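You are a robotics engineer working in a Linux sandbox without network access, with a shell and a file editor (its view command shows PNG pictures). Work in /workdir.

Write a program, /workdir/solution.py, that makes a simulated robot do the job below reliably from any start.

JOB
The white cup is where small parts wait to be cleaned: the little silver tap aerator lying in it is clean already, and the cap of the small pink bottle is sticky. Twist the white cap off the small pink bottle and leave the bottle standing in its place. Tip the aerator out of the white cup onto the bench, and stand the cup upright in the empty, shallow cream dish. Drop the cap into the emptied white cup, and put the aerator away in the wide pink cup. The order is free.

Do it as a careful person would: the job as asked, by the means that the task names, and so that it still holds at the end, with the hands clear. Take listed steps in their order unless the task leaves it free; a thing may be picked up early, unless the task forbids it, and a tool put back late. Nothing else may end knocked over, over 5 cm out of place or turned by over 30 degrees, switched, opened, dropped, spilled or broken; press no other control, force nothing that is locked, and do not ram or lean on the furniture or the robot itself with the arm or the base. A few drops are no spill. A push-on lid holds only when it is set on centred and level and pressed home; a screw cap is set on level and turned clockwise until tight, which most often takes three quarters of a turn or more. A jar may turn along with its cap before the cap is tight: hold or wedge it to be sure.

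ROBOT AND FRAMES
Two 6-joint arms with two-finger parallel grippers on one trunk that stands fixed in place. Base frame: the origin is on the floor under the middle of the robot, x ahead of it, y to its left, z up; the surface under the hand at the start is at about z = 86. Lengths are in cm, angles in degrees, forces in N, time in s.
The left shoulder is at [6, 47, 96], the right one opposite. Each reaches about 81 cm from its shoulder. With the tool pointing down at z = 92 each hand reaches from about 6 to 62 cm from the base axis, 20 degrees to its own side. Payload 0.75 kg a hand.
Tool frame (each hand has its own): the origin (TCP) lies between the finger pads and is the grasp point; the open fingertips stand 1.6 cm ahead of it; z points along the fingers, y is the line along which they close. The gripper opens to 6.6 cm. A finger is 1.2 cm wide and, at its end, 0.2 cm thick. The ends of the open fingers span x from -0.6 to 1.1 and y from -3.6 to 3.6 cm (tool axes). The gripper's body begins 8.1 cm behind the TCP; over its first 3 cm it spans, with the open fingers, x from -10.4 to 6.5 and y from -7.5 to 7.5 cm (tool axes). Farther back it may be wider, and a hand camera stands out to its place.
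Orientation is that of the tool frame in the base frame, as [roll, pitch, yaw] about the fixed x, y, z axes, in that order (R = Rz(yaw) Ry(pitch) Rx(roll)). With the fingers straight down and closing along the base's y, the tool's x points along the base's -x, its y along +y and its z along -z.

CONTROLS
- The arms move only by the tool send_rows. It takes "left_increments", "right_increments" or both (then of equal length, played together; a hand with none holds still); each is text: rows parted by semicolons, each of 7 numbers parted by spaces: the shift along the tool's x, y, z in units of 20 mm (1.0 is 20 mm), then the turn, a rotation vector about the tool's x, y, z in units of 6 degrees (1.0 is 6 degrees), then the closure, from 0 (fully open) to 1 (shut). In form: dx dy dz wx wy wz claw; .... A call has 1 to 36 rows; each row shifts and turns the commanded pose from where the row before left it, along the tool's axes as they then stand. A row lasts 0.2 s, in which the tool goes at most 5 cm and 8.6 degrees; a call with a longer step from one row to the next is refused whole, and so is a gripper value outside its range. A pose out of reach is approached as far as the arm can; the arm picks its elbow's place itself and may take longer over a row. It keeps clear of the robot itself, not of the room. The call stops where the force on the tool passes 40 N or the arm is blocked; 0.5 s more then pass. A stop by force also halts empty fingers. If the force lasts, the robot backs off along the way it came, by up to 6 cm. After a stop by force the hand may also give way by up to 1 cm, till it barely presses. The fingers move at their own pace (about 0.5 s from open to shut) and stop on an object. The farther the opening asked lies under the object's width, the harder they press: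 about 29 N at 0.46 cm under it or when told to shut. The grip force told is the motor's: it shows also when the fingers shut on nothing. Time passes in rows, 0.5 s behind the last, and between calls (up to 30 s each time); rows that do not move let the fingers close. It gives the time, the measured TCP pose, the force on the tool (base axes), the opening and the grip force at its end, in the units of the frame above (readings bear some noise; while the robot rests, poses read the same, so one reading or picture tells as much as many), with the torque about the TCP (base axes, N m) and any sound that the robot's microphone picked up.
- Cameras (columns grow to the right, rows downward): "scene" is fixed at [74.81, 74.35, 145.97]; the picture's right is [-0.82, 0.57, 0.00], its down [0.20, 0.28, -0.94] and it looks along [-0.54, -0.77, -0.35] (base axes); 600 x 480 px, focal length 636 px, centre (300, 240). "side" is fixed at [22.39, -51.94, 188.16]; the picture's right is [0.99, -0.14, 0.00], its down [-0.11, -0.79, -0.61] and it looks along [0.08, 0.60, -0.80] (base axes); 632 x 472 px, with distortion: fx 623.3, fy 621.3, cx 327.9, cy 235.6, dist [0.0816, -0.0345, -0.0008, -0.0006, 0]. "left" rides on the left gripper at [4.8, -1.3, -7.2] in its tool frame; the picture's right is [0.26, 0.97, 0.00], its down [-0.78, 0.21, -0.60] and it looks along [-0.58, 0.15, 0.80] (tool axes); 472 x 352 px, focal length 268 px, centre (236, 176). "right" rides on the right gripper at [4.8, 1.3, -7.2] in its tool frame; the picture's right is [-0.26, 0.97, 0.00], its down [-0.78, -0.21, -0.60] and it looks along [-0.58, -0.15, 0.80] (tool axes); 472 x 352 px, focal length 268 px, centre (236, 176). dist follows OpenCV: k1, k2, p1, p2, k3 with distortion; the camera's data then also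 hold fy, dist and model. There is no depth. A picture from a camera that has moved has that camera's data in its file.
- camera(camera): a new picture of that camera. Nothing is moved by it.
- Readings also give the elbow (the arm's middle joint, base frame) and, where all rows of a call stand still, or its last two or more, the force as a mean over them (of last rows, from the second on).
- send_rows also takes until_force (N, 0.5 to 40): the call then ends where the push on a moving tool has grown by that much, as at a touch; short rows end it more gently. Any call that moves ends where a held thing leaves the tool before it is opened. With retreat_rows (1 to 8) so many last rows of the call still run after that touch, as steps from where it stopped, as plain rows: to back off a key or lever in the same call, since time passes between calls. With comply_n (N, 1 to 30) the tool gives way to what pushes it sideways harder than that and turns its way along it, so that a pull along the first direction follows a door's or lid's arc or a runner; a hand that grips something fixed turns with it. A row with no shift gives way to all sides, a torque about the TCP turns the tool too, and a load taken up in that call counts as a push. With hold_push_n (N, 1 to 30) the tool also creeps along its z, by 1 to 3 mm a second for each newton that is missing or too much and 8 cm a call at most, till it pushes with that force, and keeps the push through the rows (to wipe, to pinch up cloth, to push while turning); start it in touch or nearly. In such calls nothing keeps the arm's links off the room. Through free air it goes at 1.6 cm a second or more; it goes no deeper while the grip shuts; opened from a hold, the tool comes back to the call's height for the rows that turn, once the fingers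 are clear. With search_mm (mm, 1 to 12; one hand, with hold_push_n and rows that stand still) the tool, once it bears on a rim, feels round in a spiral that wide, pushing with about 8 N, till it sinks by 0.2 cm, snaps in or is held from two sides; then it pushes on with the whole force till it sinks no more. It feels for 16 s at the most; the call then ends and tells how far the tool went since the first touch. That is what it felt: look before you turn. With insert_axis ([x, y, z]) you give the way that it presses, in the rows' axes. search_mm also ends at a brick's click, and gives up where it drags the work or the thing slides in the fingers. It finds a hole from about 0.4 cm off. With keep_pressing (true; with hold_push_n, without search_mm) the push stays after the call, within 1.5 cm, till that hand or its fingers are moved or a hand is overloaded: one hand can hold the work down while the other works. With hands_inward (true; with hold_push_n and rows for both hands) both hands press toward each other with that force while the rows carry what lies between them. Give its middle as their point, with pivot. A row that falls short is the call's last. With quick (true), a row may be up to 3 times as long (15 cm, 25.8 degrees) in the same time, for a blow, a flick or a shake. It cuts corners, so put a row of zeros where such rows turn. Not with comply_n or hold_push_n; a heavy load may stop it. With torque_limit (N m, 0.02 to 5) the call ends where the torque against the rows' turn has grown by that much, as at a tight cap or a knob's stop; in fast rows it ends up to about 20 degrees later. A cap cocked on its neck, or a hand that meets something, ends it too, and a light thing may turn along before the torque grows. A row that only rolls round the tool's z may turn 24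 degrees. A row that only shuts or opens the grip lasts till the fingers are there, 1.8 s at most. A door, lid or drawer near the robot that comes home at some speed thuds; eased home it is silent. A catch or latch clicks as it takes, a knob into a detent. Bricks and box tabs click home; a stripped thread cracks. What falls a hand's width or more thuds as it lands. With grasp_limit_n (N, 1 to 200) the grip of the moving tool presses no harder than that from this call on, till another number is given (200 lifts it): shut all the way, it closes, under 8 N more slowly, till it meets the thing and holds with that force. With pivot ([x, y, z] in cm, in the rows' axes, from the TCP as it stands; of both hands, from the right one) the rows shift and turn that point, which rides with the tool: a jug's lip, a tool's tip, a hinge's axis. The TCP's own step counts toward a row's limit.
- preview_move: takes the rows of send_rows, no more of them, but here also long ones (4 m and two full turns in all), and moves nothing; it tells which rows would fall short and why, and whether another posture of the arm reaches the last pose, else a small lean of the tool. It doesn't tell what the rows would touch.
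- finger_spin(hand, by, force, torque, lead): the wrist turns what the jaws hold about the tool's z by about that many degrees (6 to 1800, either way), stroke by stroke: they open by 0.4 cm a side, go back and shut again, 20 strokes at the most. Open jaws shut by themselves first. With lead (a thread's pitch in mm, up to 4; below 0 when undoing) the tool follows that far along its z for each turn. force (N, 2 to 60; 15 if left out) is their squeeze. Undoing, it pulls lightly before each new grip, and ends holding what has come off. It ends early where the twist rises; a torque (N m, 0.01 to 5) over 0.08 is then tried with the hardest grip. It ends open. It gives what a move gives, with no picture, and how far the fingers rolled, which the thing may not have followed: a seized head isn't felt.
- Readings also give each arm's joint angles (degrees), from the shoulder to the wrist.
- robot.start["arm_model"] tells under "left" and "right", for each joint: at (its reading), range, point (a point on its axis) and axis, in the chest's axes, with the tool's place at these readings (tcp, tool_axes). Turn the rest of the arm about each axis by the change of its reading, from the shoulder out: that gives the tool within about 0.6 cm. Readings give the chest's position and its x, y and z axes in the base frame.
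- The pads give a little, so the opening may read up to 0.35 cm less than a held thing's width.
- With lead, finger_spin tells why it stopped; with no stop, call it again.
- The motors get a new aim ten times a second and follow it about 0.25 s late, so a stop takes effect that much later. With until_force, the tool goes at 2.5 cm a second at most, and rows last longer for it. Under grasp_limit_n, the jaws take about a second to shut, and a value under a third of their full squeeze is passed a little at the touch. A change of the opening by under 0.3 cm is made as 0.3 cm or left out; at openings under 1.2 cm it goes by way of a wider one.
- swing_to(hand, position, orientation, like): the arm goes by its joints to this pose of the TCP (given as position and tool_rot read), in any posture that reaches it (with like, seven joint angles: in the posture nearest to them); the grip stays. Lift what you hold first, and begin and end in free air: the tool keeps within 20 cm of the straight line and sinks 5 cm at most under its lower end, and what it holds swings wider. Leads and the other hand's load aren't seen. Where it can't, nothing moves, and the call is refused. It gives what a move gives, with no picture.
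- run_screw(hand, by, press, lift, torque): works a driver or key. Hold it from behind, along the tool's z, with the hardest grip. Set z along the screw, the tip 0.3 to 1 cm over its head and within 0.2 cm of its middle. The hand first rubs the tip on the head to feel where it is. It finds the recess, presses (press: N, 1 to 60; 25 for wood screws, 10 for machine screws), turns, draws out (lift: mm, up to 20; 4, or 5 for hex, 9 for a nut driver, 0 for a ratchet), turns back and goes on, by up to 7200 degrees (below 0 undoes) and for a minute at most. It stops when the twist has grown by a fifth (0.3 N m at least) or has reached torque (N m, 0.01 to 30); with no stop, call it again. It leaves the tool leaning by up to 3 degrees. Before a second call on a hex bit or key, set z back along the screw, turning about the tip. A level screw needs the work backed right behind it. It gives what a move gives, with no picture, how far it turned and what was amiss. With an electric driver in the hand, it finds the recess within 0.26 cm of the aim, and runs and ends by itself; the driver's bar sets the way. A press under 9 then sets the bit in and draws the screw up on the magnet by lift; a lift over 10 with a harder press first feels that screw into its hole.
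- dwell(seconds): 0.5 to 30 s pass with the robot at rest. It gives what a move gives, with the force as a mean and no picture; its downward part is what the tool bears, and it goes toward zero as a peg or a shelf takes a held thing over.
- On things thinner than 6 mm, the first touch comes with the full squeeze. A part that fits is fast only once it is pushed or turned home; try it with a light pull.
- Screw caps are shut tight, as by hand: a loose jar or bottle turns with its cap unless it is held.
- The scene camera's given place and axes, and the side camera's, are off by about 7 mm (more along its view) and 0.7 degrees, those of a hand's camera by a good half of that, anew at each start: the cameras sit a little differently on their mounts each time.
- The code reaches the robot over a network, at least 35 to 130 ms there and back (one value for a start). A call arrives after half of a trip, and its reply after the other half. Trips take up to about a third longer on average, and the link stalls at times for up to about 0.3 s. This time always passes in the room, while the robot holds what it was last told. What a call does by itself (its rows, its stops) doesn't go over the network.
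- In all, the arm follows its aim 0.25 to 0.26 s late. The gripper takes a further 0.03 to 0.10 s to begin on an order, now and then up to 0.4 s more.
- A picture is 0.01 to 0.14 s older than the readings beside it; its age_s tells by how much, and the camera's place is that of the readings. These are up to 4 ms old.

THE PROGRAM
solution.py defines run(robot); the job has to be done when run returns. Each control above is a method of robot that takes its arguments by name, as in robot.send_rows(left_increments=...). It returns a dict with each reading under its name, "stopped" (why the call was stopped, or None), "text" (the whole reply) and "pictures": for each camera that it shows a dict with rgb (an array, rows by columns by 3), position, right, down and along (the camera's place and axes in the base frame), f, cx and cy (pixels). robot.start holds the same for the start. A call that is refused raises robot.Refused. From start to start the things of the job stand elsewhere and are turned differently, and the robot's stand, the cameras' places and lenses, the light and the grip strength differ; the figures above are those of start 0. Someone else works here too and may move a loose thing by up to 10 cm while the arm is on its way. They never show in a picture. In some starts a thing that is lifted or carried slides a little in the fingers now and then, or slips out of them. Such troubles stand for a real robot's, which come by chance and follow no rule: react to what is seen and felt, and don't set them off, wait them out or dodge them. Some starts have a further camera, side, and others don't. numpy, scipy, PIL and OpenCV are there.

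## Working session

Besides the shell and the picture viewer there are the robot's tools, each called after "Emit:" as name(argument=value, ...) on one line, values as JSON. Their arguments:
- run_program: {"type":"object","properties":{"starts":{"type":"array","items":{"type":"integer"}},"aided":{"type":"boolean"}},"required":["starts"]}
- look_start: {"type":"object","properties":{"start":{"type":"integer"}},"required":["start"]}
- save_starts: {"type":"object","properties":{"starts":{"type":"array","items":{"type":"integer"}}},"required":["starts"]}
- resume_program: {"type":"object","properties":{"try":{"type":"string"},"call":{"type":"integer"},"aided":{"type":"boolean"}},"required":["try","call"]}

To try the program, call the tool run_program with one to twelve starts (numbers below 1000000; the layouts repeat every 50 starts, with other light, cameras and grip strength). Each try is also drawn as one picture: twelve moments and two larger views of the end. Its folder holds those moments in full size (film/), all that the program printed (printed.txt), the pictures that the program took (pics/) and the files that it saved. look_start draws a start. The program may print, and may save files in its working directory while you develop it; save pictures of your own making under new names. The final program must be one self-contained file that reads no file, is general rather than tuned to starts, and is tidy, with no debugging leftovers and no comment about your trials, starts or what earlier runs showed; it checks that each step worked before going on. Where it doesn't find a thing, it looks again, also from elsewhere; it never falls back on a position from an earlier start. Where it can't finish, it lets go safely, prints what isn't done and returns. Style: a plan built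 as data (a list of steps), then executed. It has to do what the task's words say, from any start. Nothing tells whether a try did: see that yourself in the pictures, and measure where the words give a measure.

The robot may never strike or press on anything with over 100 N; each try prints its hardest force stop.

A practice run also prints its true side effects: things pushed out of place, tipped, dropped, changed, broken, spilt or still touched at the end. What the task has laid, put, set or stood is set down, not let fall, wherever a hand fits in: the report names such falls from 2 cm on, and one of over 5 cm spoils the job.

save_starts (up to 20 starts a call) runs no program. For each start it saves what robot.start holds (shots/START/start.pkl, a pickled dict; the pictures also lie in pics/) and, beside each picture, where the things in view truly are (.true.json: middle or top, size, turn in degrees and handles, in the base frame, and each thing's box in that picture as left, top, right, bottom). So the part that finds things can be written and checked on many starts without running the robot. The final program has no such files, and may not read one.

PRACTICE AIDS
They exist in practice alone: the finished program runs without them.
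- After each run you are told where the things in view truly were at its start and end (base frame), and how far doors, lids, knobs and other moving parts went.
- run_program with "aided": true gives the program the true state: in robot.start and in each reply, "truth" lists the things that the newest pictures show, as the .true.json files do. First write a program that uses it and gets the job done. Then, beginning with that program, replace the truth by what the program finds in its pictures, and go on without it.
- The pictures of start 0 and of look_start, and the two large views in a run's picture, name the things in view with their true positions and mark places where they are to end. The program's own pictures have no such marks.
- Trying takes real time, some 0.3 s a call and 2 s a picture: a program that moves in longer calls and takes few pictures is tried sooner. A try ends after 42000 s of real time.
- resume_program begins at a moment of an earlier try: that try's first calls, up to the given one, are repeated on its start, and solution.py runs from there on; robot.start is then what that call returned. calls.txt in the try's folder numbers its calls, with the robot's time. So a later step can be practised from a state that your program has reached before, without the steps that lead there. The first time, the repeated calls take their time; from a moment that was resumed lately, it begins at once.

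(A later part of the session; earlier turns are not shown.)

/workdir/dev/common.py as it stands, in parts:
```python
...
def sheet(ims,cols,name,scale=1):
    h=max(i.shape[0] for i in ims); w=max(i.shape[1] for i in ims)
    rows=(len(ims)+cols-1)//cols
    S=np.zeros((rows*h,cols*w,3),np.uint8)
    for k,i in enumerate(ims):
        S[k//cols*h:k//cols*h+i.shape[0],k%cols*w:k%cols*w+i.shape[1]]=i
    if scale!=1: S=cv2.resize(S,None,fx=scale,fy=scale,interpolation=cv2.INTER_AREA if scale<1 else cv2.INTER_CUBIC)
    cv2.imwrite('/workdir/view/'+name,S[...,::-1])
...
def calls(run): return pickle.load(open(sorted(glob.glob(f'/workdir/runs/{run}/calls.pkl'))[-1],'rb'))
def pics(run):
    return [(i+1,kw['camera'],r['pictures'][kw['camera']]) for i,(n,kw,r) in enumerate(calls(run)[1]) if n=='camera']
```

View /workdir/view/a.png

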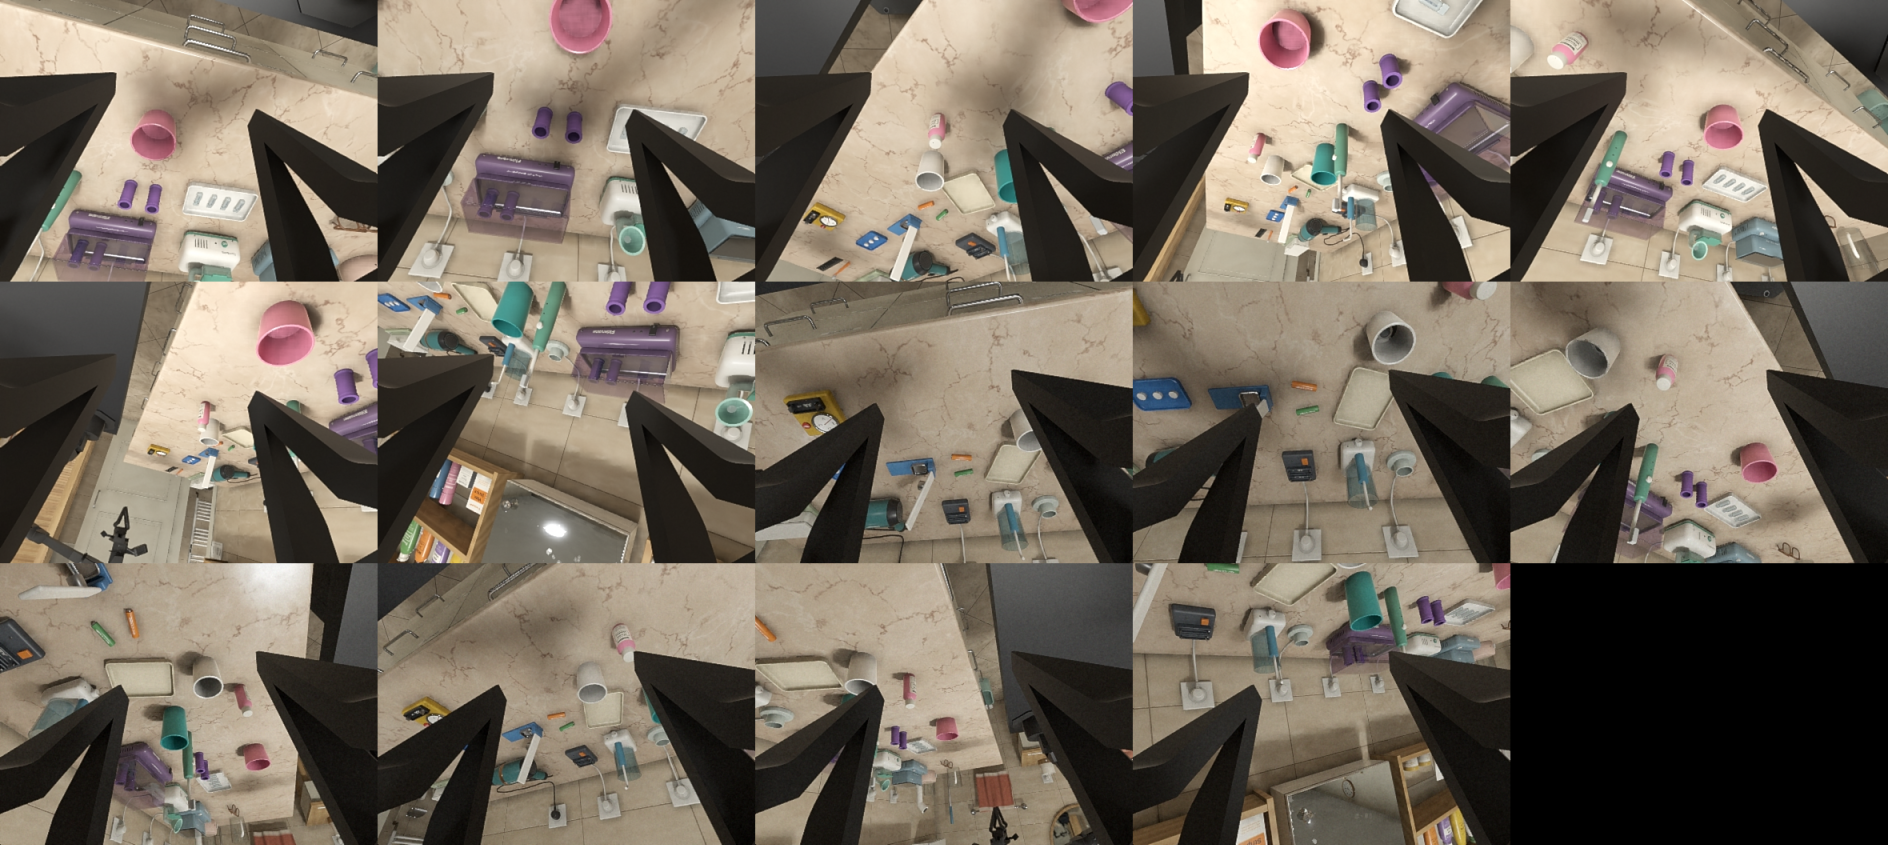

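```bash
cd /workdir; ls; ls dev dev/src; wc -l dev/src/*
```

```text
dev
pics
runs
shots
solution.py
start0
view
dev:
ba.pkl
base0.py
build.sh
common.py
e1.py
e2.py
e3.py
e4.py
finger.pkl
finger.py
fric.py
fric2.py
gt.py
gt_ba.py
jerr.pkl
jerr.py
jfit.py
kin0.py
lib0.py
list.py
sol.py
src
wrap.py

dev/src:
a_head.py
b_arm.py
c_view.py
d_calib.py
  116 dev/src/a_head.py
  201 dev/src/b_arm.py
   81 dev/src/c_view.py
  149 dev/src/d_calib.py
  547 total
```

```bash
cd /workdir/dev; cat src/a_head.py src/b_arm.py
```

```text
"""Uncap the pink bottle, empty the white cup, and put cap, cup and aerator where they belong.

The robot first photographs the bench with both hands.  The bench's veining ties the pictures
together, which calibrates the arms and shows where things stand and where there is room.  Then
the steps of PLAN are worked through; each looks before it acts and is checked afterwards.

Units are cm, degrees, N and s; places are in the base frame.
"""
import itertools
from collections import namedtuple

import cv2
import numpy as np
from scipy import ndimage, sparse
from scipy.optimize import least_squares
from scipy.spatial.transform import Rotation

BENCH = 86.0
UP = np.array([0.0, 0.0, 1.0])
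OPEN = 6.6


class Trouble(Exception):
    """Something did not go as intended; the step may be tried again."""


# ----------------------------------------------------------------------------- geometry

Pose = namedtuple("Pose", "p R")


def rot(vector):
    """Rotation matrices from rotation vectors."""
    vector = np.array(vector, float)
    flat = Rotation.from_rotvec(vector.reshape(-1, 3), degrees=True).as_matrix()
    return flat.reshape(vector.shape + (3,))


def rotvec(matrix):
    flat = Rotation.from_matrix(np.reshape(matrix, (-1, 3, 3))).as_rotvec(degrees=True)
    return flat.reshape(np.shape(matrix)[:-1])


def spin(axis, angle):
    """Rotation matrices about the x, y or z axis (0, 1, 2)."""
    c, s = np.cos(np.radians(angle)), np.sin(np.radians(angle))
    i, j = (axis + 1) % 3, (axis + 2) % 3
    R = np.zeros(np.shape(angle) + (3, 3))
    R[..., axis, axis], R[..., i, i], R[..., j, j], R[..., i, j], R[..., j, i] = 1, c, c, -s, s
    return R


def inverse(R):
    return np.swapaxes(R, -1, -2)


def norm(v):
    return np.linalg.norm(v, axis=-1)


def unit(v):
    return v / (norm(v)[..., None] + 1e-12)


def bearing(v):
    return np.degrees(np.arctan2(v[..., 1], v[..., 0]))


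def wrapped(angle):
    return (angle + 180) % 360 - 180


def facing(heading, dip, roll=0):
    """Tool axes: fingers along a heading and dipping below the level, camera underneath."""
    return spin(2, heading) @ spin(1, 90 + np.asarray(dip)) @ spin(2, roll)


def raised(pose, height):
    return Pose(pose.p + UP * height, pose.R)


def moved(pose, offset):
    """The pose shifted along its own axes."""
    return Pose(pose.p + pose.R @ np.array(offset, float), pose.R)


def carried(pose, points):
    """Points given in the pose's axes, in the base frame; poses may be stacked."""
    return pose.p[..., None, :] + points @ inverse(pose.R)


def line(poses, step=1.0, turn=3.0):
    """Closely spaced poses along the straight legs between the given ones."""
    places, axes = [poses[0].p[None]], [poses[0].R[None]]
    for a, b in zip(poses, poses[1:]):
        w = rotvec(a.R.T @ b.R)
        count = int(max(norm(b.p - a.p) / step, norm(w) / turn)) + 1
        t = np.linspace(0, 1, count + 1)[1:, None]
        places.append(a.p + t * (b.p - a.p))
        axes.append(a.R @ rot(t * w))
    return Pose(np.concatenate(places), np.concatenate(axes))


def lattice(*axes):
    """Every combination of the given values, one to a row."""
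    return np.stack(np.meshgrid(*axes, indexing="ij"), -1).reshape(-1, len(axes)).astype(float)


def sample(image, uv):
    """Bilinear look-up at pixel coordinates of any shape."""
    flat = uv.reshape(-1, 2).astype(np.float32) - 0.5
    padded = np.pad(flat, ((0, -len(flat) % 1024), (0, 0))).reshape(-1, 1024, 2)
    values = cv2.remap(image, padded, None, cv2.INTER_LINEAR, borderMode=cv2.BORDER_REPLICATE)
    return values.reshape((-1,) + image.shape[2:])[:len(flat)].reshape(uv.shape[:-1] + image.shape[2:])


# ----------------------------------------------------------------------------- the arms

JOINTS = [0, 1, 3, 4, 5, 6]                                   # of the seven that are read
FRICTION = np.array([0.09, 0.50, 0.33, 0.17, 0.20, 0.12])     # degrees that a joint trails by
FRICTION_PER_NM = np.array([0, 0.09, 0, 0, 0, 0])
SAG_PER_NM = np.array([0, 0.16, 0.12, 0.2, 0.2, 0])


class Arm:
    """Kinematics and motion of one arm.  Poses are true ones: calibration is applied inside."""

    def __init__(self, robot, name):
        self.robot, self.name, self.reading = robot, name, robot.start
        model = robot.start["arm_model"][name]
        chest = np.array(robot.start["chest position"], float)
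        point, at = np.array(model["point"])[JOINTS] + chest, np.array(model["at"])[JOINTS]
        upper, fore = point[2] - point[1], point[4] - point[2]
        self.shoulder = point[1]
        self.lengths = norm(np.array([upper, fore, np.array(model["tcp"]) + chest - point[4]]))
        self.sense = np.sign(model["axis"][0][2])
        self.rise = bearing(np.array([upper, fore])[:, ::2]) + [at[1], at[1] + at[2]]
        self.limits = np.array(model["range"])[JOINTS].T
        self.error = np.zeros(9)          # six joint offsets and the shift of the arm's foot
        self.mount = None                 # the camera's pose in the tool frame
        self.home = self.q
        self.gap = OPEN
        self.restart()

    # --- kinematics

    def chain(self, q):
        """Nominal elbow, wrist and tool pose at joint angles q (may be stacked)."""
        waist = spin(2, self.sense * q[..., 0])
        upper = waist @ spin(1, q[..., 1] - self.rise[0])
        fore = waist @ spin(1, q[..., 1] + q[..., 2] - self.rise[1])
        R = (fore @ spin(0, self.sense * q[..., 3]) @ spin(1, q[..., 4] + 90)
             @ spin(2, self.sense * q[..., 5]))
        elbow = self.shoulder + self.lengths[0] * upper[..., 0]
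        wrist = elbow + self.lengths[1] * fore[..., 0]
        return elbow, wrist, Pose(wrist + self.lengths[2] * R[..., 2], R)

    def forward(self, q, error=None):
        """The true tool pose at the joint readings q."""
        error = self.error if error is None else error
        pose = self.chain(q + error[:6])[2]
        return Pose(pose.p + error[6:], pose.R)

    def solve(self, pose, flipped):
        """Joint readings that give the true poses, with the wrist bent up (flipped) or down."""
        upper, fore, hand = self.lengths
        d = pose.p - self.error[6:] - hand * pose.R[..., 2] - self.shoulder
        far = np.clip(norm(d), 1, upper + fore)
        flat = np.hypot(d[..., 0], d[..., 1])
        e1 = np.arctan2(d[..., 2], flat) + np.arccos(
            np.clip((upper ** 2 + far ** 2 - fore ** 2) / (2 * upper * far), -1, 1))
        e2 = np.degrees(np.arctan2(d[..., 2] - upper * np.sin(e1), flat - upper * np.cos(e1)))
        M = inverse(spin(2, bearing(d)) @ spin(1, -e2)) @ pose.R @ spin(1, -90)
        s = -1 if flipped else 1
        q1 = self.rise[0] - np.degrees(e1)
        q = [self.sense * bearing(d), q1, self.rise[1] - e2 - q1,
             self.sense * np.degrees(np.arctan2(s * M[..., 1, 0], -s * M[..., 2, 0])),
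             s * np.degrees(np.arccos(np.clip(M[..., 0, 0], -1, 1))),
             self.sense * np.degrees(np.arctan2(s * M[..., 0, 1], s * M[..., 0, 2]))]
        return np.stack(q, -1) - self.error[:6]

    def ease(self, q):
        """Degrees by which a posture stays off the joint limits and a stretched or folded arm."""
        bend = q[..., 2] + self.rise[0] - self.rise[1]
        inside = np.minimum(q - self.limits[0], self.limits[1] - q).min(-1)
        return np.minimum(inside - 3, np.minimum(bend - 16, 148 - bend))

    def follow(self, poses, flipped):
        """The joint path through closely spaced poses, or None if the arm can't take it."""
        path = self.solve(poses, flipped)
        smooth = len(path) < 2 or np.abs(np.diff(path, axis=0)).max() < 14
        return path if smooth and self.ease(path).min() > 0 else None

    def load(self, q):
        """Rough torque of gravity about each joint."""
        elbow, wrist, tool = self.chain(q)
        across = spin(2, self.sense * q[..., 0])[..., 1]
        along = unit(wrist - elbow)
        bend_axis = (tool.R @ spin(2, -self.sense * q[..., 5]))[..., 1]
        weights = [(0.5 * (self.shoulder + elbow), 0.078), (0.6 * elbow + 0.4 * wrist, 0.098),
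                   (wrist + 8 * tool.R[..., 2], 0.078)]

        def about(point, axis, first):
            return sum((np.cross(c - point, -w * UP) * axis).sum(-1) for c, w in weights[first:])

        none = np.zeros(q.shape[:-1])
        return np.stack([none, about(self.shoulder, across, 0), about(elbow, across, 1),
                         about(wrist, self.sense * along, 2), about(wrist, bend_axis, 2), none], -1)

    # --- readings

    @property
    def q(self):
        return np.array(self.reading[self.name + "_joint angles"], float)[JOINTS]

    @property
    def flipped(self):
        return self.q[4] + self.error[4] < 0

    @property
    def read_pose(self):
        angles = self.reading[self.name + "_tool_rot"]
        return Pose(np.array(self.reading[self.name + "_position"], float),
                    Rotation.from_euler("xyz", angles, degrees=True).as_matrix())

    @property
    def rounding(self):
        """What the position reading knows beyond the coarser joint readings."""
        return self.read_pose.p - self.chain(self.q)[2].p

    @property
    def pose(self):
        pose = self.forward(self.q)
        return Pose(pose.p + self.rounding, pose.R)

    @property
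    def width(self):
        return self.reading[self.name + "_finger_gap"]

    # --- motion

    def restart(self):
        """Take up the command from the readings, as after a stop."""
        self.command = self.read_pose
        self.aim = self.q
        self.way = np.zeros(6)
        self.trim = np.zeros(6)

    def rest(self, seconds=0.5):
        self.reading = self.robot.dwell(seconds=seconds)

    def row(self, start, end):
        numbers = [*(start.R.T @ (end.p - start.p) / 2), *(rotvec(start.R.T @ end.R) / 6),
                   1 - self.gap / OPEN]
        return " ".join("%.4f" % n for n in numbers)

    def commands(self, path):
        """Poses to command for a joint path, leading each joint by its friction and sag."""
        ways = []
        for step in np.diff(np.vstack([self.aim, path]), axis=0):
            self.way = np.clip(self.way + step / 0.12, -1, 1)
            ways.append(self.way)
        self.aim = path[-1]
        load = self.load(path)
        lead = np.array(ways) * (FRICTION + FRICTION_PER_NM * np.abs(load)) - SAG_PER_NM * load
        return self.chain(path + lead + self.trim)[2]

    def play(self, path, speed=12.0, **options):
        """Run through a joint path at the given tool speed; tell why it stopped early, if it did."""
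        path = np.vstack([self.aim, path])
        tool = self.chain(path)[2]
        turn = norm(rotvec(inverse(tool.R[:-1]) @ tool.R[1:]))
        effort = np.max([norm(np.diff(tool.p, axis=0)) / (0.2 * speed), turn / min(6, speed),
                         np.abs(np.diff(path, axis=0)).max(1) / 7], 0)
        clock = np.concatenate([[0], np.cumsum(effort + 1e-6)])
        ticks = np.linspace(0, clock[-1], int(clock[-1]) + 2)[1:]
        poses = self.commands(np.stack([np.interp(ticks, clock, q) for q in path.T], -1))
        poses = line([self.command] + [Pose(*pose) for pose in zip(*poses)], 4.5, 8.2)
        poses = [Pose(*pose) for pose in zip(*poses)]
        rows = [self.row(a, b) for a, b in zip(poses, poses[1:])]
        for part in np.array_split(rows, (len(rows) + 35) // 36):
            self.reading = self.robot.send_rows(**{self.name + "_increments": "; ".join(part)}, **options)
            if self.reading["stopped"]:
                self.restart()
                return self.reading["stopped"]
        self.command = poses[-1]
        return None

    def run(self, path, speed=12.0):
        stopped = self.play(path, speed)
        if stopped:
            raise Trouble(f"the {self.name} arm was stopped: {stopped}")
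        if norm(self.forward(self.aim).p - self.pose.p) > 2.5:
            self.restart()
            raise Trouble(f"the {self.name} arm did not get where it was sent")

    def settle(self, within=0.12):
        """Work off what is left between the tool and its aim."""
        goal = self.aim
        for _ in range(5):
            if norm(self.forward(goal).p - self.pose.p) < within:
                break
            miss = np.clip(goal - self.q, -1, 1)
            self.trim = np.clip(self.trim + 0.8 * miss, -1.5, 1.5)
            self.aim = goal - miss * (np.abs(miss) > 0.15)
            self.run(goal[None])

    def set_gap(self, gap, **options):
        """Open or shut the fingers where the hand is; returns the opening that they came to."""
        self.gap = gap
        row = self.row(self.command, self.command)
        self.reading = self.robot.send_rows(**{self.name + "_increments": row}, **options)
        if self.reading["stopped"]:
            self.restart()
        return self.width
```

```bash
cd /workdir/dev; cat src/c_view.py src/d_calib.py; cat e4.py wrap.py build.sh common.py
```

```text
# ----------------------------------------------------------------------------- pictures

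AREA = ((16.0, 76.0), (-64.0, 56.0))       # the stretch of bench that the robot concerns itself with

# Corners of a finger's outline as its hand's camera sees it: tool x, y beyond half the gap, z.
FINGER_OUTLINE = np.array([[1.36, 1.17, -0.83], [0.90, 0.05, 1.60],
                           [-0.09, 0.01, 1.49], [-1.38, 0.36, -2.11]])


def camera_pose(picture):
    axes = np.stack([picture["right"], picture["down"], picture["along"]], 1)
    return Pose(np.array(picture["position"], float), rot(rotvec(axes)))


class View:
    """A picture with the pose of the camera that took it."""

    def __init__(self, picture, pose, arm=None):
        self.rgb, self.pose, self.arm = picture["rgb"], pose, arm
        self.focal = float(picture["f"])
        self.centre = np.array([picture["cx"], picture["cy"]], float)
        self.size = np.array(self.rgb.shape[1::-1])
        if picture.get("dist") is not None:
            given = np.array([[self.focal, 0, self.centre[0]],
                              [0, picture.get("fy", self.focal), self.centre[1]], [0, 0, 1]])
            square = given.copy()
            square[1, 1] = self.focal
            self.rgb = cv2.undistort(self.rgb, given, np.array(picture["dist"]), None, square)
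        if arm:
            self.q, self.rounding, self.width = arm.q, arm.rounding, arm.width

    def project(self, points):
        """Pixel coordinates of points, and whether they fall inside the picture."""
        c = (points - self.pose.p) @ self.pose.R
        uv = self.centre + self.focal * c[..., :2] / np.maximum(c[..., 2:], 0.3)
        return uv, (c[..., 2] > 0.3) & (uv > 2).all(-1) & (uv < self.size - 2).all(-1)

    def rays(self, uv):
        """Directions, in the camera's axes, through pixel coordinates."""
        return np.concatenate([(uv - self.centre) / self.focal, np.ones(uv.shape[:-1] + (1,))], -1)


def fit_mount(arm, pictures):
    """The hand camera's true pose in the tool frame, from the outline of the open fingers."""
    tool, camera = arm.read_pose, camera_pose(pictures[-1])
    given = Pose(tool.R.T @ (camera.p - tool.p), tool.R.T @ camera.R)
    view = View(pictures[-1], given)
    light = np.sqrt(np.max([p["rgb"].mean(-1) for p in pictures], 0)).astype(np.float32)
    spots = np.concatenate([np.linspace(0, 0.95, 14), np.linspace(1.2, 1.8, 5), np.linspace(2.05, 2.99, 18)])

    def outline(x):
        view.pose = Pose(given.p + x[:3], rot(x[3:]) @ given.R)
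        pixels, normals = [], []
        for side in (1, -1):
            corners = (FINGER_OUTLINE + [0, arm.width / 2, 0]) * [1, side, 1]
            uv, ahead = (view.project(np.stack([np.interp(s, range(4), c) for c in corners.T], -1))[0]
                         for s in (spots, spots + 0.005))
            pixels.append(uv)
            normals.append(side * unit(ahead - uv)[:, ::-1] * [-1, 1])
        return np.concatenate(pixels), np.concatenate(normals)

    def contrast(x):
        uv, normal = outline(x)
        return np.clip(sample(light, uv + 3 * normal) - sample(light, uv - 3 * normal), -2, 4).sum()

    across = np.arange(-1.1, 1.11, 0.12)
    x = max(lattice(across, across, np.arange(-1, 1.1, 0.33), [0], [0], [0]), key=contrast)
    for reach in (8, 5, 3):
        uv, normal = outline(x)
        steps = np.arange(-reach, reach + 0.01, 0.25)
        profile = sample(light, uv[:, None] + normal[:, None] * steps[:, None])
        slope = ndimage.gaussian_filter1d(profile, 3, axis=1, order=1)
        edge, clear = uv + normal * steps[slope.argmax(1), None], slope.max(1) > 0.2

        def misfit(x):
            return np.concatenate([((outline(x)[0] - edge) * normal).sum(1) * clear, x[:3], 1.5 * x[3:]])

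        x = least_squares(misfit, x, loss="soft_l1", f_scale=0.5).x
    return Pose(given.p + x[:3], rot(x[3:]) @ given.R)


# ----------------------------------------------------------------------------- calibration

ARM_SPREAD = np.array([1.2, 0.6, 1.0, 3.0, 1.5, 3.0, 0.6, 0.4, 0.3])    # of Arm.error
PLAY = np.array([0.05, 0.05, 0.05, 0.15, 0.15, 0.15])    # of a hand camera about its arm's model
FIXED_SPREAD = np.array([1.0, 1.0, 1.0, 0.7, 0.7, 0.7])  # of a fixed camera about its given pose

Marks = namedtuple("Marks", "places rays looks")


def bench_marks(view):
    """Distinct spots of the bench's veining in a view: where they lie and what they look like."""
    xs, ys = (np.arange(low, high, 0.1, dtype=np.float32) for low, high in AREA)
    points = np.stack(np.broadcast_arrays(xs[:, None], ys, np.float32(BENCH)), -1)
    uv, seen = view.project(points)
    seen &= unit(view.pose.p - points)[..., 2] > 0.25
    top = cv2.GaussianBlur(sample(view.rgb, uv).astype(np.float32), (0, 0), 1) + 4
    seen &= top.mean(-1) > 50
    if seen.sum() < 2000:
        return None
    tint = np.log(top[..., ::2] / top[..., 1:2])
    plain = (seen & (norm(tint - np.median(tint[seen], 0)) < 0.25)).astype(np.float32)
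    light = np.log(top[..., 1] + top[..., 2])
    mean = cv2.GaussianBlur(light * plain, (0, 0), 5) / (cv2.GaussianBlur(plain, (0, 0), 5) + 1e-6)
    veins = np.clip(128 + 900 * (light - mean) * plain, 0, 255).astype(np.uint8)
    corners = cv2.goodFeaturesToTrack(veins, 600, 0.01, 5, blockSize=7,
                                      mask=cv2.erode(plain.astype(np.uint8), np.ones((9, 9))))
    if corners is None or len(corners) < 15:
        return None
    keys, looks = cv2.SIFT_create().compute(veins, [cv2.KeyPoint(float(u), float(v), 6, 0)
                                                    for u, v in corners[:, 0]])
    column, row = np.array([key.pt for key in keys]).round().astype(int).T
    return Marks(points[row, column, :2], view.rays(uv[row, column]), looks)


def shared_marks(a, b, slack):
    """Index pairs of the marks that two views share."""
    unlike = (a.looks ** 2).sum(1)[:, None] + (b.looks ** 2).sum(1) - 2 * a.looks @ b.looks.T
    unlike[norm(a.places[:, None] - b.places) > slack] = np.inf
    i, j = np.arange(len(unlike)), unlike.argmin(1)
    mutual = (unlike.argmin(0)[j] == i) & (unlike[i, j] < 300 ** 2)
    i, j = i[mutual], j[mutual]
    if len(i) < 14:
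        return None
    agree = cv2.findHomography(a.places[i], b.places[j], cv2.RANSAC, 0.2)[1]
    if agree is None or agree.sum() < 14:
        return None
    keep = np.flatnonzero(agree)
    keep = keep[::1 + len(keep) // 40]
    return i[keep], j[keep]


def difference(a, b):
    return np.concatenate([a.p - b.p, rotvec(a.R @ inverse(b.R))], -1)


def nudged(pose, change):
    return Pose(pose.p + change[..., :3], rot(change[..., 3:]) @ pose.R)


def on_bench(pose, rays):
    """Where rays meet the bench, and how far along them that is."""
    d = (pose.R @ rays[..., None])[..., 0]
    depth = (BENCH - pose.p[..., 2]) / d[..., 2]
    return pose.p[..., :2] + d[..., :2] * depth[..., None], depth


class Calibration:
    """Finds the cameras' true poses and the arms' errors from the marks that pictures share."""

    def __init__(self, arms):
        self.arms = arms
        self.views, self.links = [], []

    @staticmethod
    def expected(view, error=None):
        """Where a view's camera should be, going by the robot's own account."""
        if not view.arm:
            return view.given
        tool, mount = view.arm.forward(view.q, error), view.arm.mount
        return Pose(tool.p + view.rounding + tool.R @ mount.p, tool.R @ mount.R)

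    def add(self, view, partners, slack):
        """Tie a view to earlier ones; tells whether any shared enough marks with it."""
        view.marks = bench_marks(view)
        links = []
        for other in partners if view.marks else []:
            pairs = other.marks and shared_marks(view.marks, other.marks, slack)
            if pairs:
                ends = np.tile([len(self.views), self.views.index(other)], (len(pairs[0]), 1))
                links.append((ends, np.stack([view.marks.rays[pairs[0]], other.marks.rays[pairs[1]]], 1)))
        self.views.append(view)
        self.links += links
        return bool(links)

    def solve(self, tolerances):
        """Gauss-Newton rounds, each ignoring links that are off by much more than so many pixels."""
        ends, rays = (np.concatenate(part) for part in zip(*self.links))
        count = 6 * len(self.views)
        focal = np.array([view.focal for view in self.views])[ends]
        for tolerance in tolerances:
            poses = Pose(*map(np.array, zip(*(view.pose for view in self.views))))

            def hits(change):
                pose = nudged(poses, change)
                return on_bench(Pose(pose.p[ends], pose.R[ends]), rays)

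            spots, depth = hits(np.zeros(6))
            scale = 1 / norm(depth / focal)
            miss = (spots[:, 0] - spots[:, 1]) * scale[:, None]
            weight = 0.7 / np.sqrt(1 + (norm(miss) / tolerance) ** 2)
            slopes = []
            for change in 1e-4 * np.eye(6):
                there, deep = hits(change)
                shrink = (miss[:, None] * (depth * (deep - depth) * (scale[:, None] / focal) ** 2)[..., None])
                slopes.append(((there - spots) * scale[:, None, None] * [[1], [-1]] - shrink) / 1e-4)
            slopes = np.stack(slopes, -1) * weight[:, None, None, None]
            rows, columns = np.broadcast_arrays(np.arange(2 * len(ends)).reshape(-1, 1, 2, 1),
                                                6 * ends[:, :, None, None] + np.arange(6))
            J = sparse.csr_matrix((slopes.ravel(), (rows.ravel(), columns.ravel())),
                                  (2 * len(ends), count + 9 * len(self.arms)))
            A, b = self.priors()
            step = -np.linalg.solve((J.T @ J).toarray() + A.T @ A,
                                    J.T @ (miss * weight[:, None]).ravel() + A.T @ b)
            for view, change in zip(self.views, step[:count].reshape(-1, 6)):
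                view.pose = nudged(view.pose, change)
            for arm, change in zip(self.arms, step[count:].reshape(-1, 9)):
                arm.error = arm.error + change
        good = norm(miss) < 1.5
        self.spots = spots[good, 0]
        self.support = np.bincount(ends[good].ravel(), minlength=len(self.views))

    def priors(self):
        """Linearised ties of each view to its expected pose, and of the arms' errors to zero."""
        count = 6 * len(self.views)
        A = np.eye(count + 9 * len(self.arms))
        b, spread = [], []
        for k, view in enumerate(self.views):
            expected = self.expected(view)
            b.append(difference(view.pose, expected))
            spread.append(PLAY if view.arm else FIXED_SPREAD)
            if view.arm:
                first = count + 9 * self.arms.index(view.arm)
                for i, change in enumerate(1e-3 * np.eye(9)):
                    A[6 * k:6 * k + 6, first + i] = difference(
                        expected, self.expected(view, view.arm.error + change)) / 1e-3
        spread = np.concatenate(spread + [ARM_SPREAD] * len(self.arms))
        return A / spread[:, None], np.concatenate(b + [arm.error for arm in self.arms]) / spread


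SURVEY = [(22, 27, 114, 5, 88), (40, 24, 115, 10, 85), (30, 9, 115, 65, 88), (44, 36, 117, 85, 80), (22, 8, 116, -15, 78), (24, 36, 113, 85, 65), (36, 30, 114, 40, 42)]
def run(robot):
    arms = [Arm(robot, 'left'), Arm(robot, 'right')]
    cal = Calibration(arms); views = []
    for name in ('scene', 'side'):
        if name in robot.start['pictures']:
            p = robot.start['pictures'][name]; v = View(p, camera_pose(p)); v.given = v.pose; views.append(v)
    for arm in arms:
        pics = [robot.start['pictures'][arm.name]]; views.append(View(pics[0], None, arm))
        s = np.sign(arm.shoulder[1])
        for x, y, z, h, d in SURVEY:
            q = arm.solve(Pose(np.array([x, s*y, z]), facing(-s*h, d)), False)
            arm.run(np.linspace(arm.aim, q, 20), 18)
            arm.rest()
            print(arm.name, q, arm.q-q, arm.pose.p-arm.forward(q).p, arm.ease(q))
            pics.append(robot.camera(camera=arm.name)['pictures'][arm.name]); views.append(View(pics[-1], None, arm))
        arm.mount = fit_mount(arm, pics)
        arm.run(np.linspace(arm.aim, arm.home, 20), 18)
    for v in views:
        v.pose = cal.expected(v); print(cal.add(v, list(cal.views), 6), end=' ')
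    cal.solve([20, 10, 5, 3, 2, 1, 1, 1])
    print(cal.support); print([a.error for a in arms], np.percentile(cal.spots[:, 0], [0, .5, 1]))


# ---- development wrapper
import pickle as _pk, sys as _sys, time as _time, traceback as _tb
np.set_printoptions(precision=2, suppress=True, linewidth=200)
class _Proxy:
    def __init__(s, robot):
        s._r = robot; s.start = robot.start; s.Refused = robot.Refused; s.calls = []
    def __getattr__(s, name):
        f = getattr(s._r, name)
        def call(**kw):
            r = f(**kw)
            s.calls.append((name, kw, {k: v for k, v in r.items()}))
            return r
        return call
class _Tee:
    def __init__(s, proxy): s.f = open('out.txt', 'w'); s.p = proxy; s.new = True
    def write(s, t):
        if s.new and t.strip(): s.f.write('[%d] ' % len(s.p.calls))
        s.f.write(t); s.f.flush(); s.new = t.endswith('\n')
    def flush(s): pass
_inner = run
def run(robot):
    p = _Proxy(robot); old = _sys.stdout; _sys.stdout = _Tee(p); t0 = _time.time()
    try:
        _inner(p)
    except Exception:
        print(_tb.format_exc()); old.write(_tb.format_exc()[-600:])
    finally:
        print('real', round(_time.time()-t0), 'cpu', round(_time.process_time()))
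        _sys.stdout = old
        _pk.dump((robot.start, p.calls), open('calls.pkl', 'wb'))
        old.write(''.join(l[:160] for l in open('out.txt').readlines()[-3:]))
#!/bin/bash
# build.sh [experiment.py]: dev build with logging wrapper; build.sh final: the clean program
cd /workdir/dev
cat src/*.py > sol.py
if [ "$1" = final ]; then cp sol.py ../solution.py; else cat sol.py $@ wrap.py > ../solution.py; fi
python3 -m py_compile ../solution.py && rm -rf ../__pycache__
import pickle, json, glob, os, numpy as np, cv2
def load(s):
    d=pickle.load(open(f'/workdir/shots/{s}/start.pkl','rb'))
    T={}
    for f in glob.glob(f'/workdir/shots/{s}/pics/*.true.json'):
        for t in json.load(open(f))['things']:
            T.setdefault(t['name'],t)
    return d,T
def sheet(ims,cols,name,scale=1):
    h=max(i.shape[0] for i in ims); w=max(i.shape[1] for i in ims)
    rows=(len(ims)+cols-1)//cols
    S=np.zeros((rows*h,cols*w,3),np.uint8)
    for k,i in enumerate(ims):
        S[k//cols*h:k//cols*h+i.shape[0],k%cols*w:k%cols*w+i.shape[1]]=i
    if scale!=1: S=cv2.resize(S,None,fx=scale,fy=scale,interpolation=cv2.INTER_AREA if scale<1 else cv2.INTER_CUBIC)
    cv2.imwrite('/workdir/view/'+name,S[...,::-1])
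def log(run): return pickle.load(open(glob.glob(f'/workdir/runs/{run}*/log.pkl')[0],'rb'))
def proj(p,P):
    P=np.asarray(P,float)-p['position']
    z=P@p['along']; x=P@p['right']/z; y=P@p['down']/z
    if 'dist' in p:
        k1,k2,p1,p2,k3=p['dist']; r=x*x+y*y; g=1+k1*r+k2*r*r+k3*r**3
        x,y=x*g+2*p1*x*y+p2*(r+2*x*x), y*g+p1*(r+2*y*y)+2*p2*x*y
    return np.stack([p['cx']+p['f']*x,p['cy']+p.get('fy',p['f'])*y],-1)
def ring(c,r,z,n=60):
    a=np.linspace(0,2*np.pi,n); return np.stack([c[0]+r*np.cos(a),c[1]+r*np.sin(a),np.full(n,z)],1)
def poly(im,uv,col=(0,255,0),s=1):
    uv=np.clip(uv,-5000,5000)
    cv2.polylines(im,[np.round((uv*s-0.5)*16).astype(np.int32)],False,col,1,cv2.LINE_AA,4)
def calls(run): return pickle.load(open(sorted(glob.glob(f'/workdir/runs/{run}/calls.pkl'))[-1],'rb'))
def pics(run):
    return [(i+1,kw['camera'],r['pictures'][kw['camera']]) for i,(n,kw,r) in enumerate(calls(run)[1]) if n=='camera']
```

```bash
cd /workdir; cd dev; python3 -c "
from common import *
st,c=calls('005_start0')
ims=[p['rgb'] for i,n,p in pics('005_start0')]
sheet(ims,4,'a.png')
"; ls ../runs ../runs/005_start0 ../runs/005_start0/film; cat ../runs/005_start0/out.txt
```

```text
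../runs:
002_start0
003_start0
003_start4
003_start8
004_start0
004_start4
005_start0
005_start7
005_start8

../runs/005_start0:
calls.pkl
calls.txt
film
film.png
out.txt
pics
printed.txt
solution.py

../runs/005_start0/film:
00_0s.png
01_5s.png
02_12s.png
03_19s.png
04_25s.png
05_33s.png
06_38s.png
07_45s.png
08_51s.png
09_58s.png
10_66s.png
11_66s.png
[2] left [ 52.47 -18.5   93.79  -1.51 103.34  47.1 ] [ 0.33 -0.   -0.39 -0.39  0.06  0.3 ] [ 0.07 -0.08  0.18] 19.66240111137941
[5] left [ 35.1   10.61  58.91  -2.2  105.93  24.41] [ 0.1  -0.21 -0.51 -0.3   0.37  0.19] [-0.06  0.07  0.45] 17.069290388857297
[8] left [ 57.6   24.25  37.83   0.29 115.92  -7.27] [ 0.3  -0.35  0.47 -0.49 -0.32 -0.03] [-0.08  0.02  0.06] 7.0761982888596435
[11] left [ 11.32   9.89  56.26  10.26 110.7  -69.79] [ 0.08 -0.29 -0.26 -0.26  0.1   0.09] [-0.1   0.02  0.33] 12.30220742456946
[14] left [ 73.33  17.39  47.62 -13.16 114.06  82.85] [ 0.37  0.61 -1.02 -0.84  0.54 -0.15] [ 0.02 -0.14  0.11] 8.93925131084842
[17] left [  8.53 -33.79 110.59  24.42  96.35 -72.25] [ 0.37 -0.01 -0.49 -0.32 -0.25  0.45] [ 0.15 -0.06  0.29] 26.653370571490143
[20] left [ 21.81 -29.95 115.38  17.78  49.42 -24.18] [ 0.19  0.15 -0.68 -0.58  0.58  0.08] [ 0.06 -0.03  0.27] 43.83142841953557
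[24] right [ 52.47 -18.52  93.81  -1.51 103.36  47.1 ] [ 0.73  0.02 -0.31 -0.69  0.14  0.6 ] [-0.05  0.08  0.15] 19.640137231002356
[27] right [ 35.1   10.59  58.93  -2.2  105.94  24.41] [ 0.3   0.01 -0.53 -0.5   0.36  0.29] [-0.01  0.04  0.26] 17.055367777805557
[30] right [ 57.6   24.24  37.85   0.29 115.93  -7.27] [ 0.3   0.36 -1.15 -0.79  0.77  0.17] [-0.02  0.02  0.22] 7.06654173326703
[33] right [ 11.31   9.88  56.28  10.26 110.71 -69.78] [ 0.49 -0.08 -0.68 -0.16  0.19  0.48] [-0.1   0.3   0.39] 12.288189165740931
[36] right [ 73.33  17.37  47.64 -13.16 114.07  82.85] [ 0.37  0.13 -0.44 -0.54  0.33 -0.15] [-0.07 -0.    0.15] 8.926953992020046
[39] right [  8.52 -33.81 110.6   24.42  96.38 -72.25] [ 0.28 -0.29 -0.1  -0.22 -0.38  0.25] [0.03 0.02 0.14] 26.624775458887214
[42] right [ 21.81 -29.99 115.41  17.78  49.45 -24.18] [ 0.49 -0.41 -0.41 -1.08  0.35  0.58] [-0.15 -0.07  0.41] 43.8262340619697
[44] False True True True True True True True True True True True True True True True True True [298 446 125 221 270 388 271 288 233  49 154 226 230 327 269 297 255  59]
[44] [array([ 0.68,  0.14, -0.34, -2.31,  1.42, -2.03,  0.3 , -0.19, -0.03]), array([ 1.13,  0.27, -0.01, -3.26, -1.64, -4.73, -0.42,  0.08,  0.05])] [20.17 21.38 22.41]
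[44] real 117 cpu 7
```

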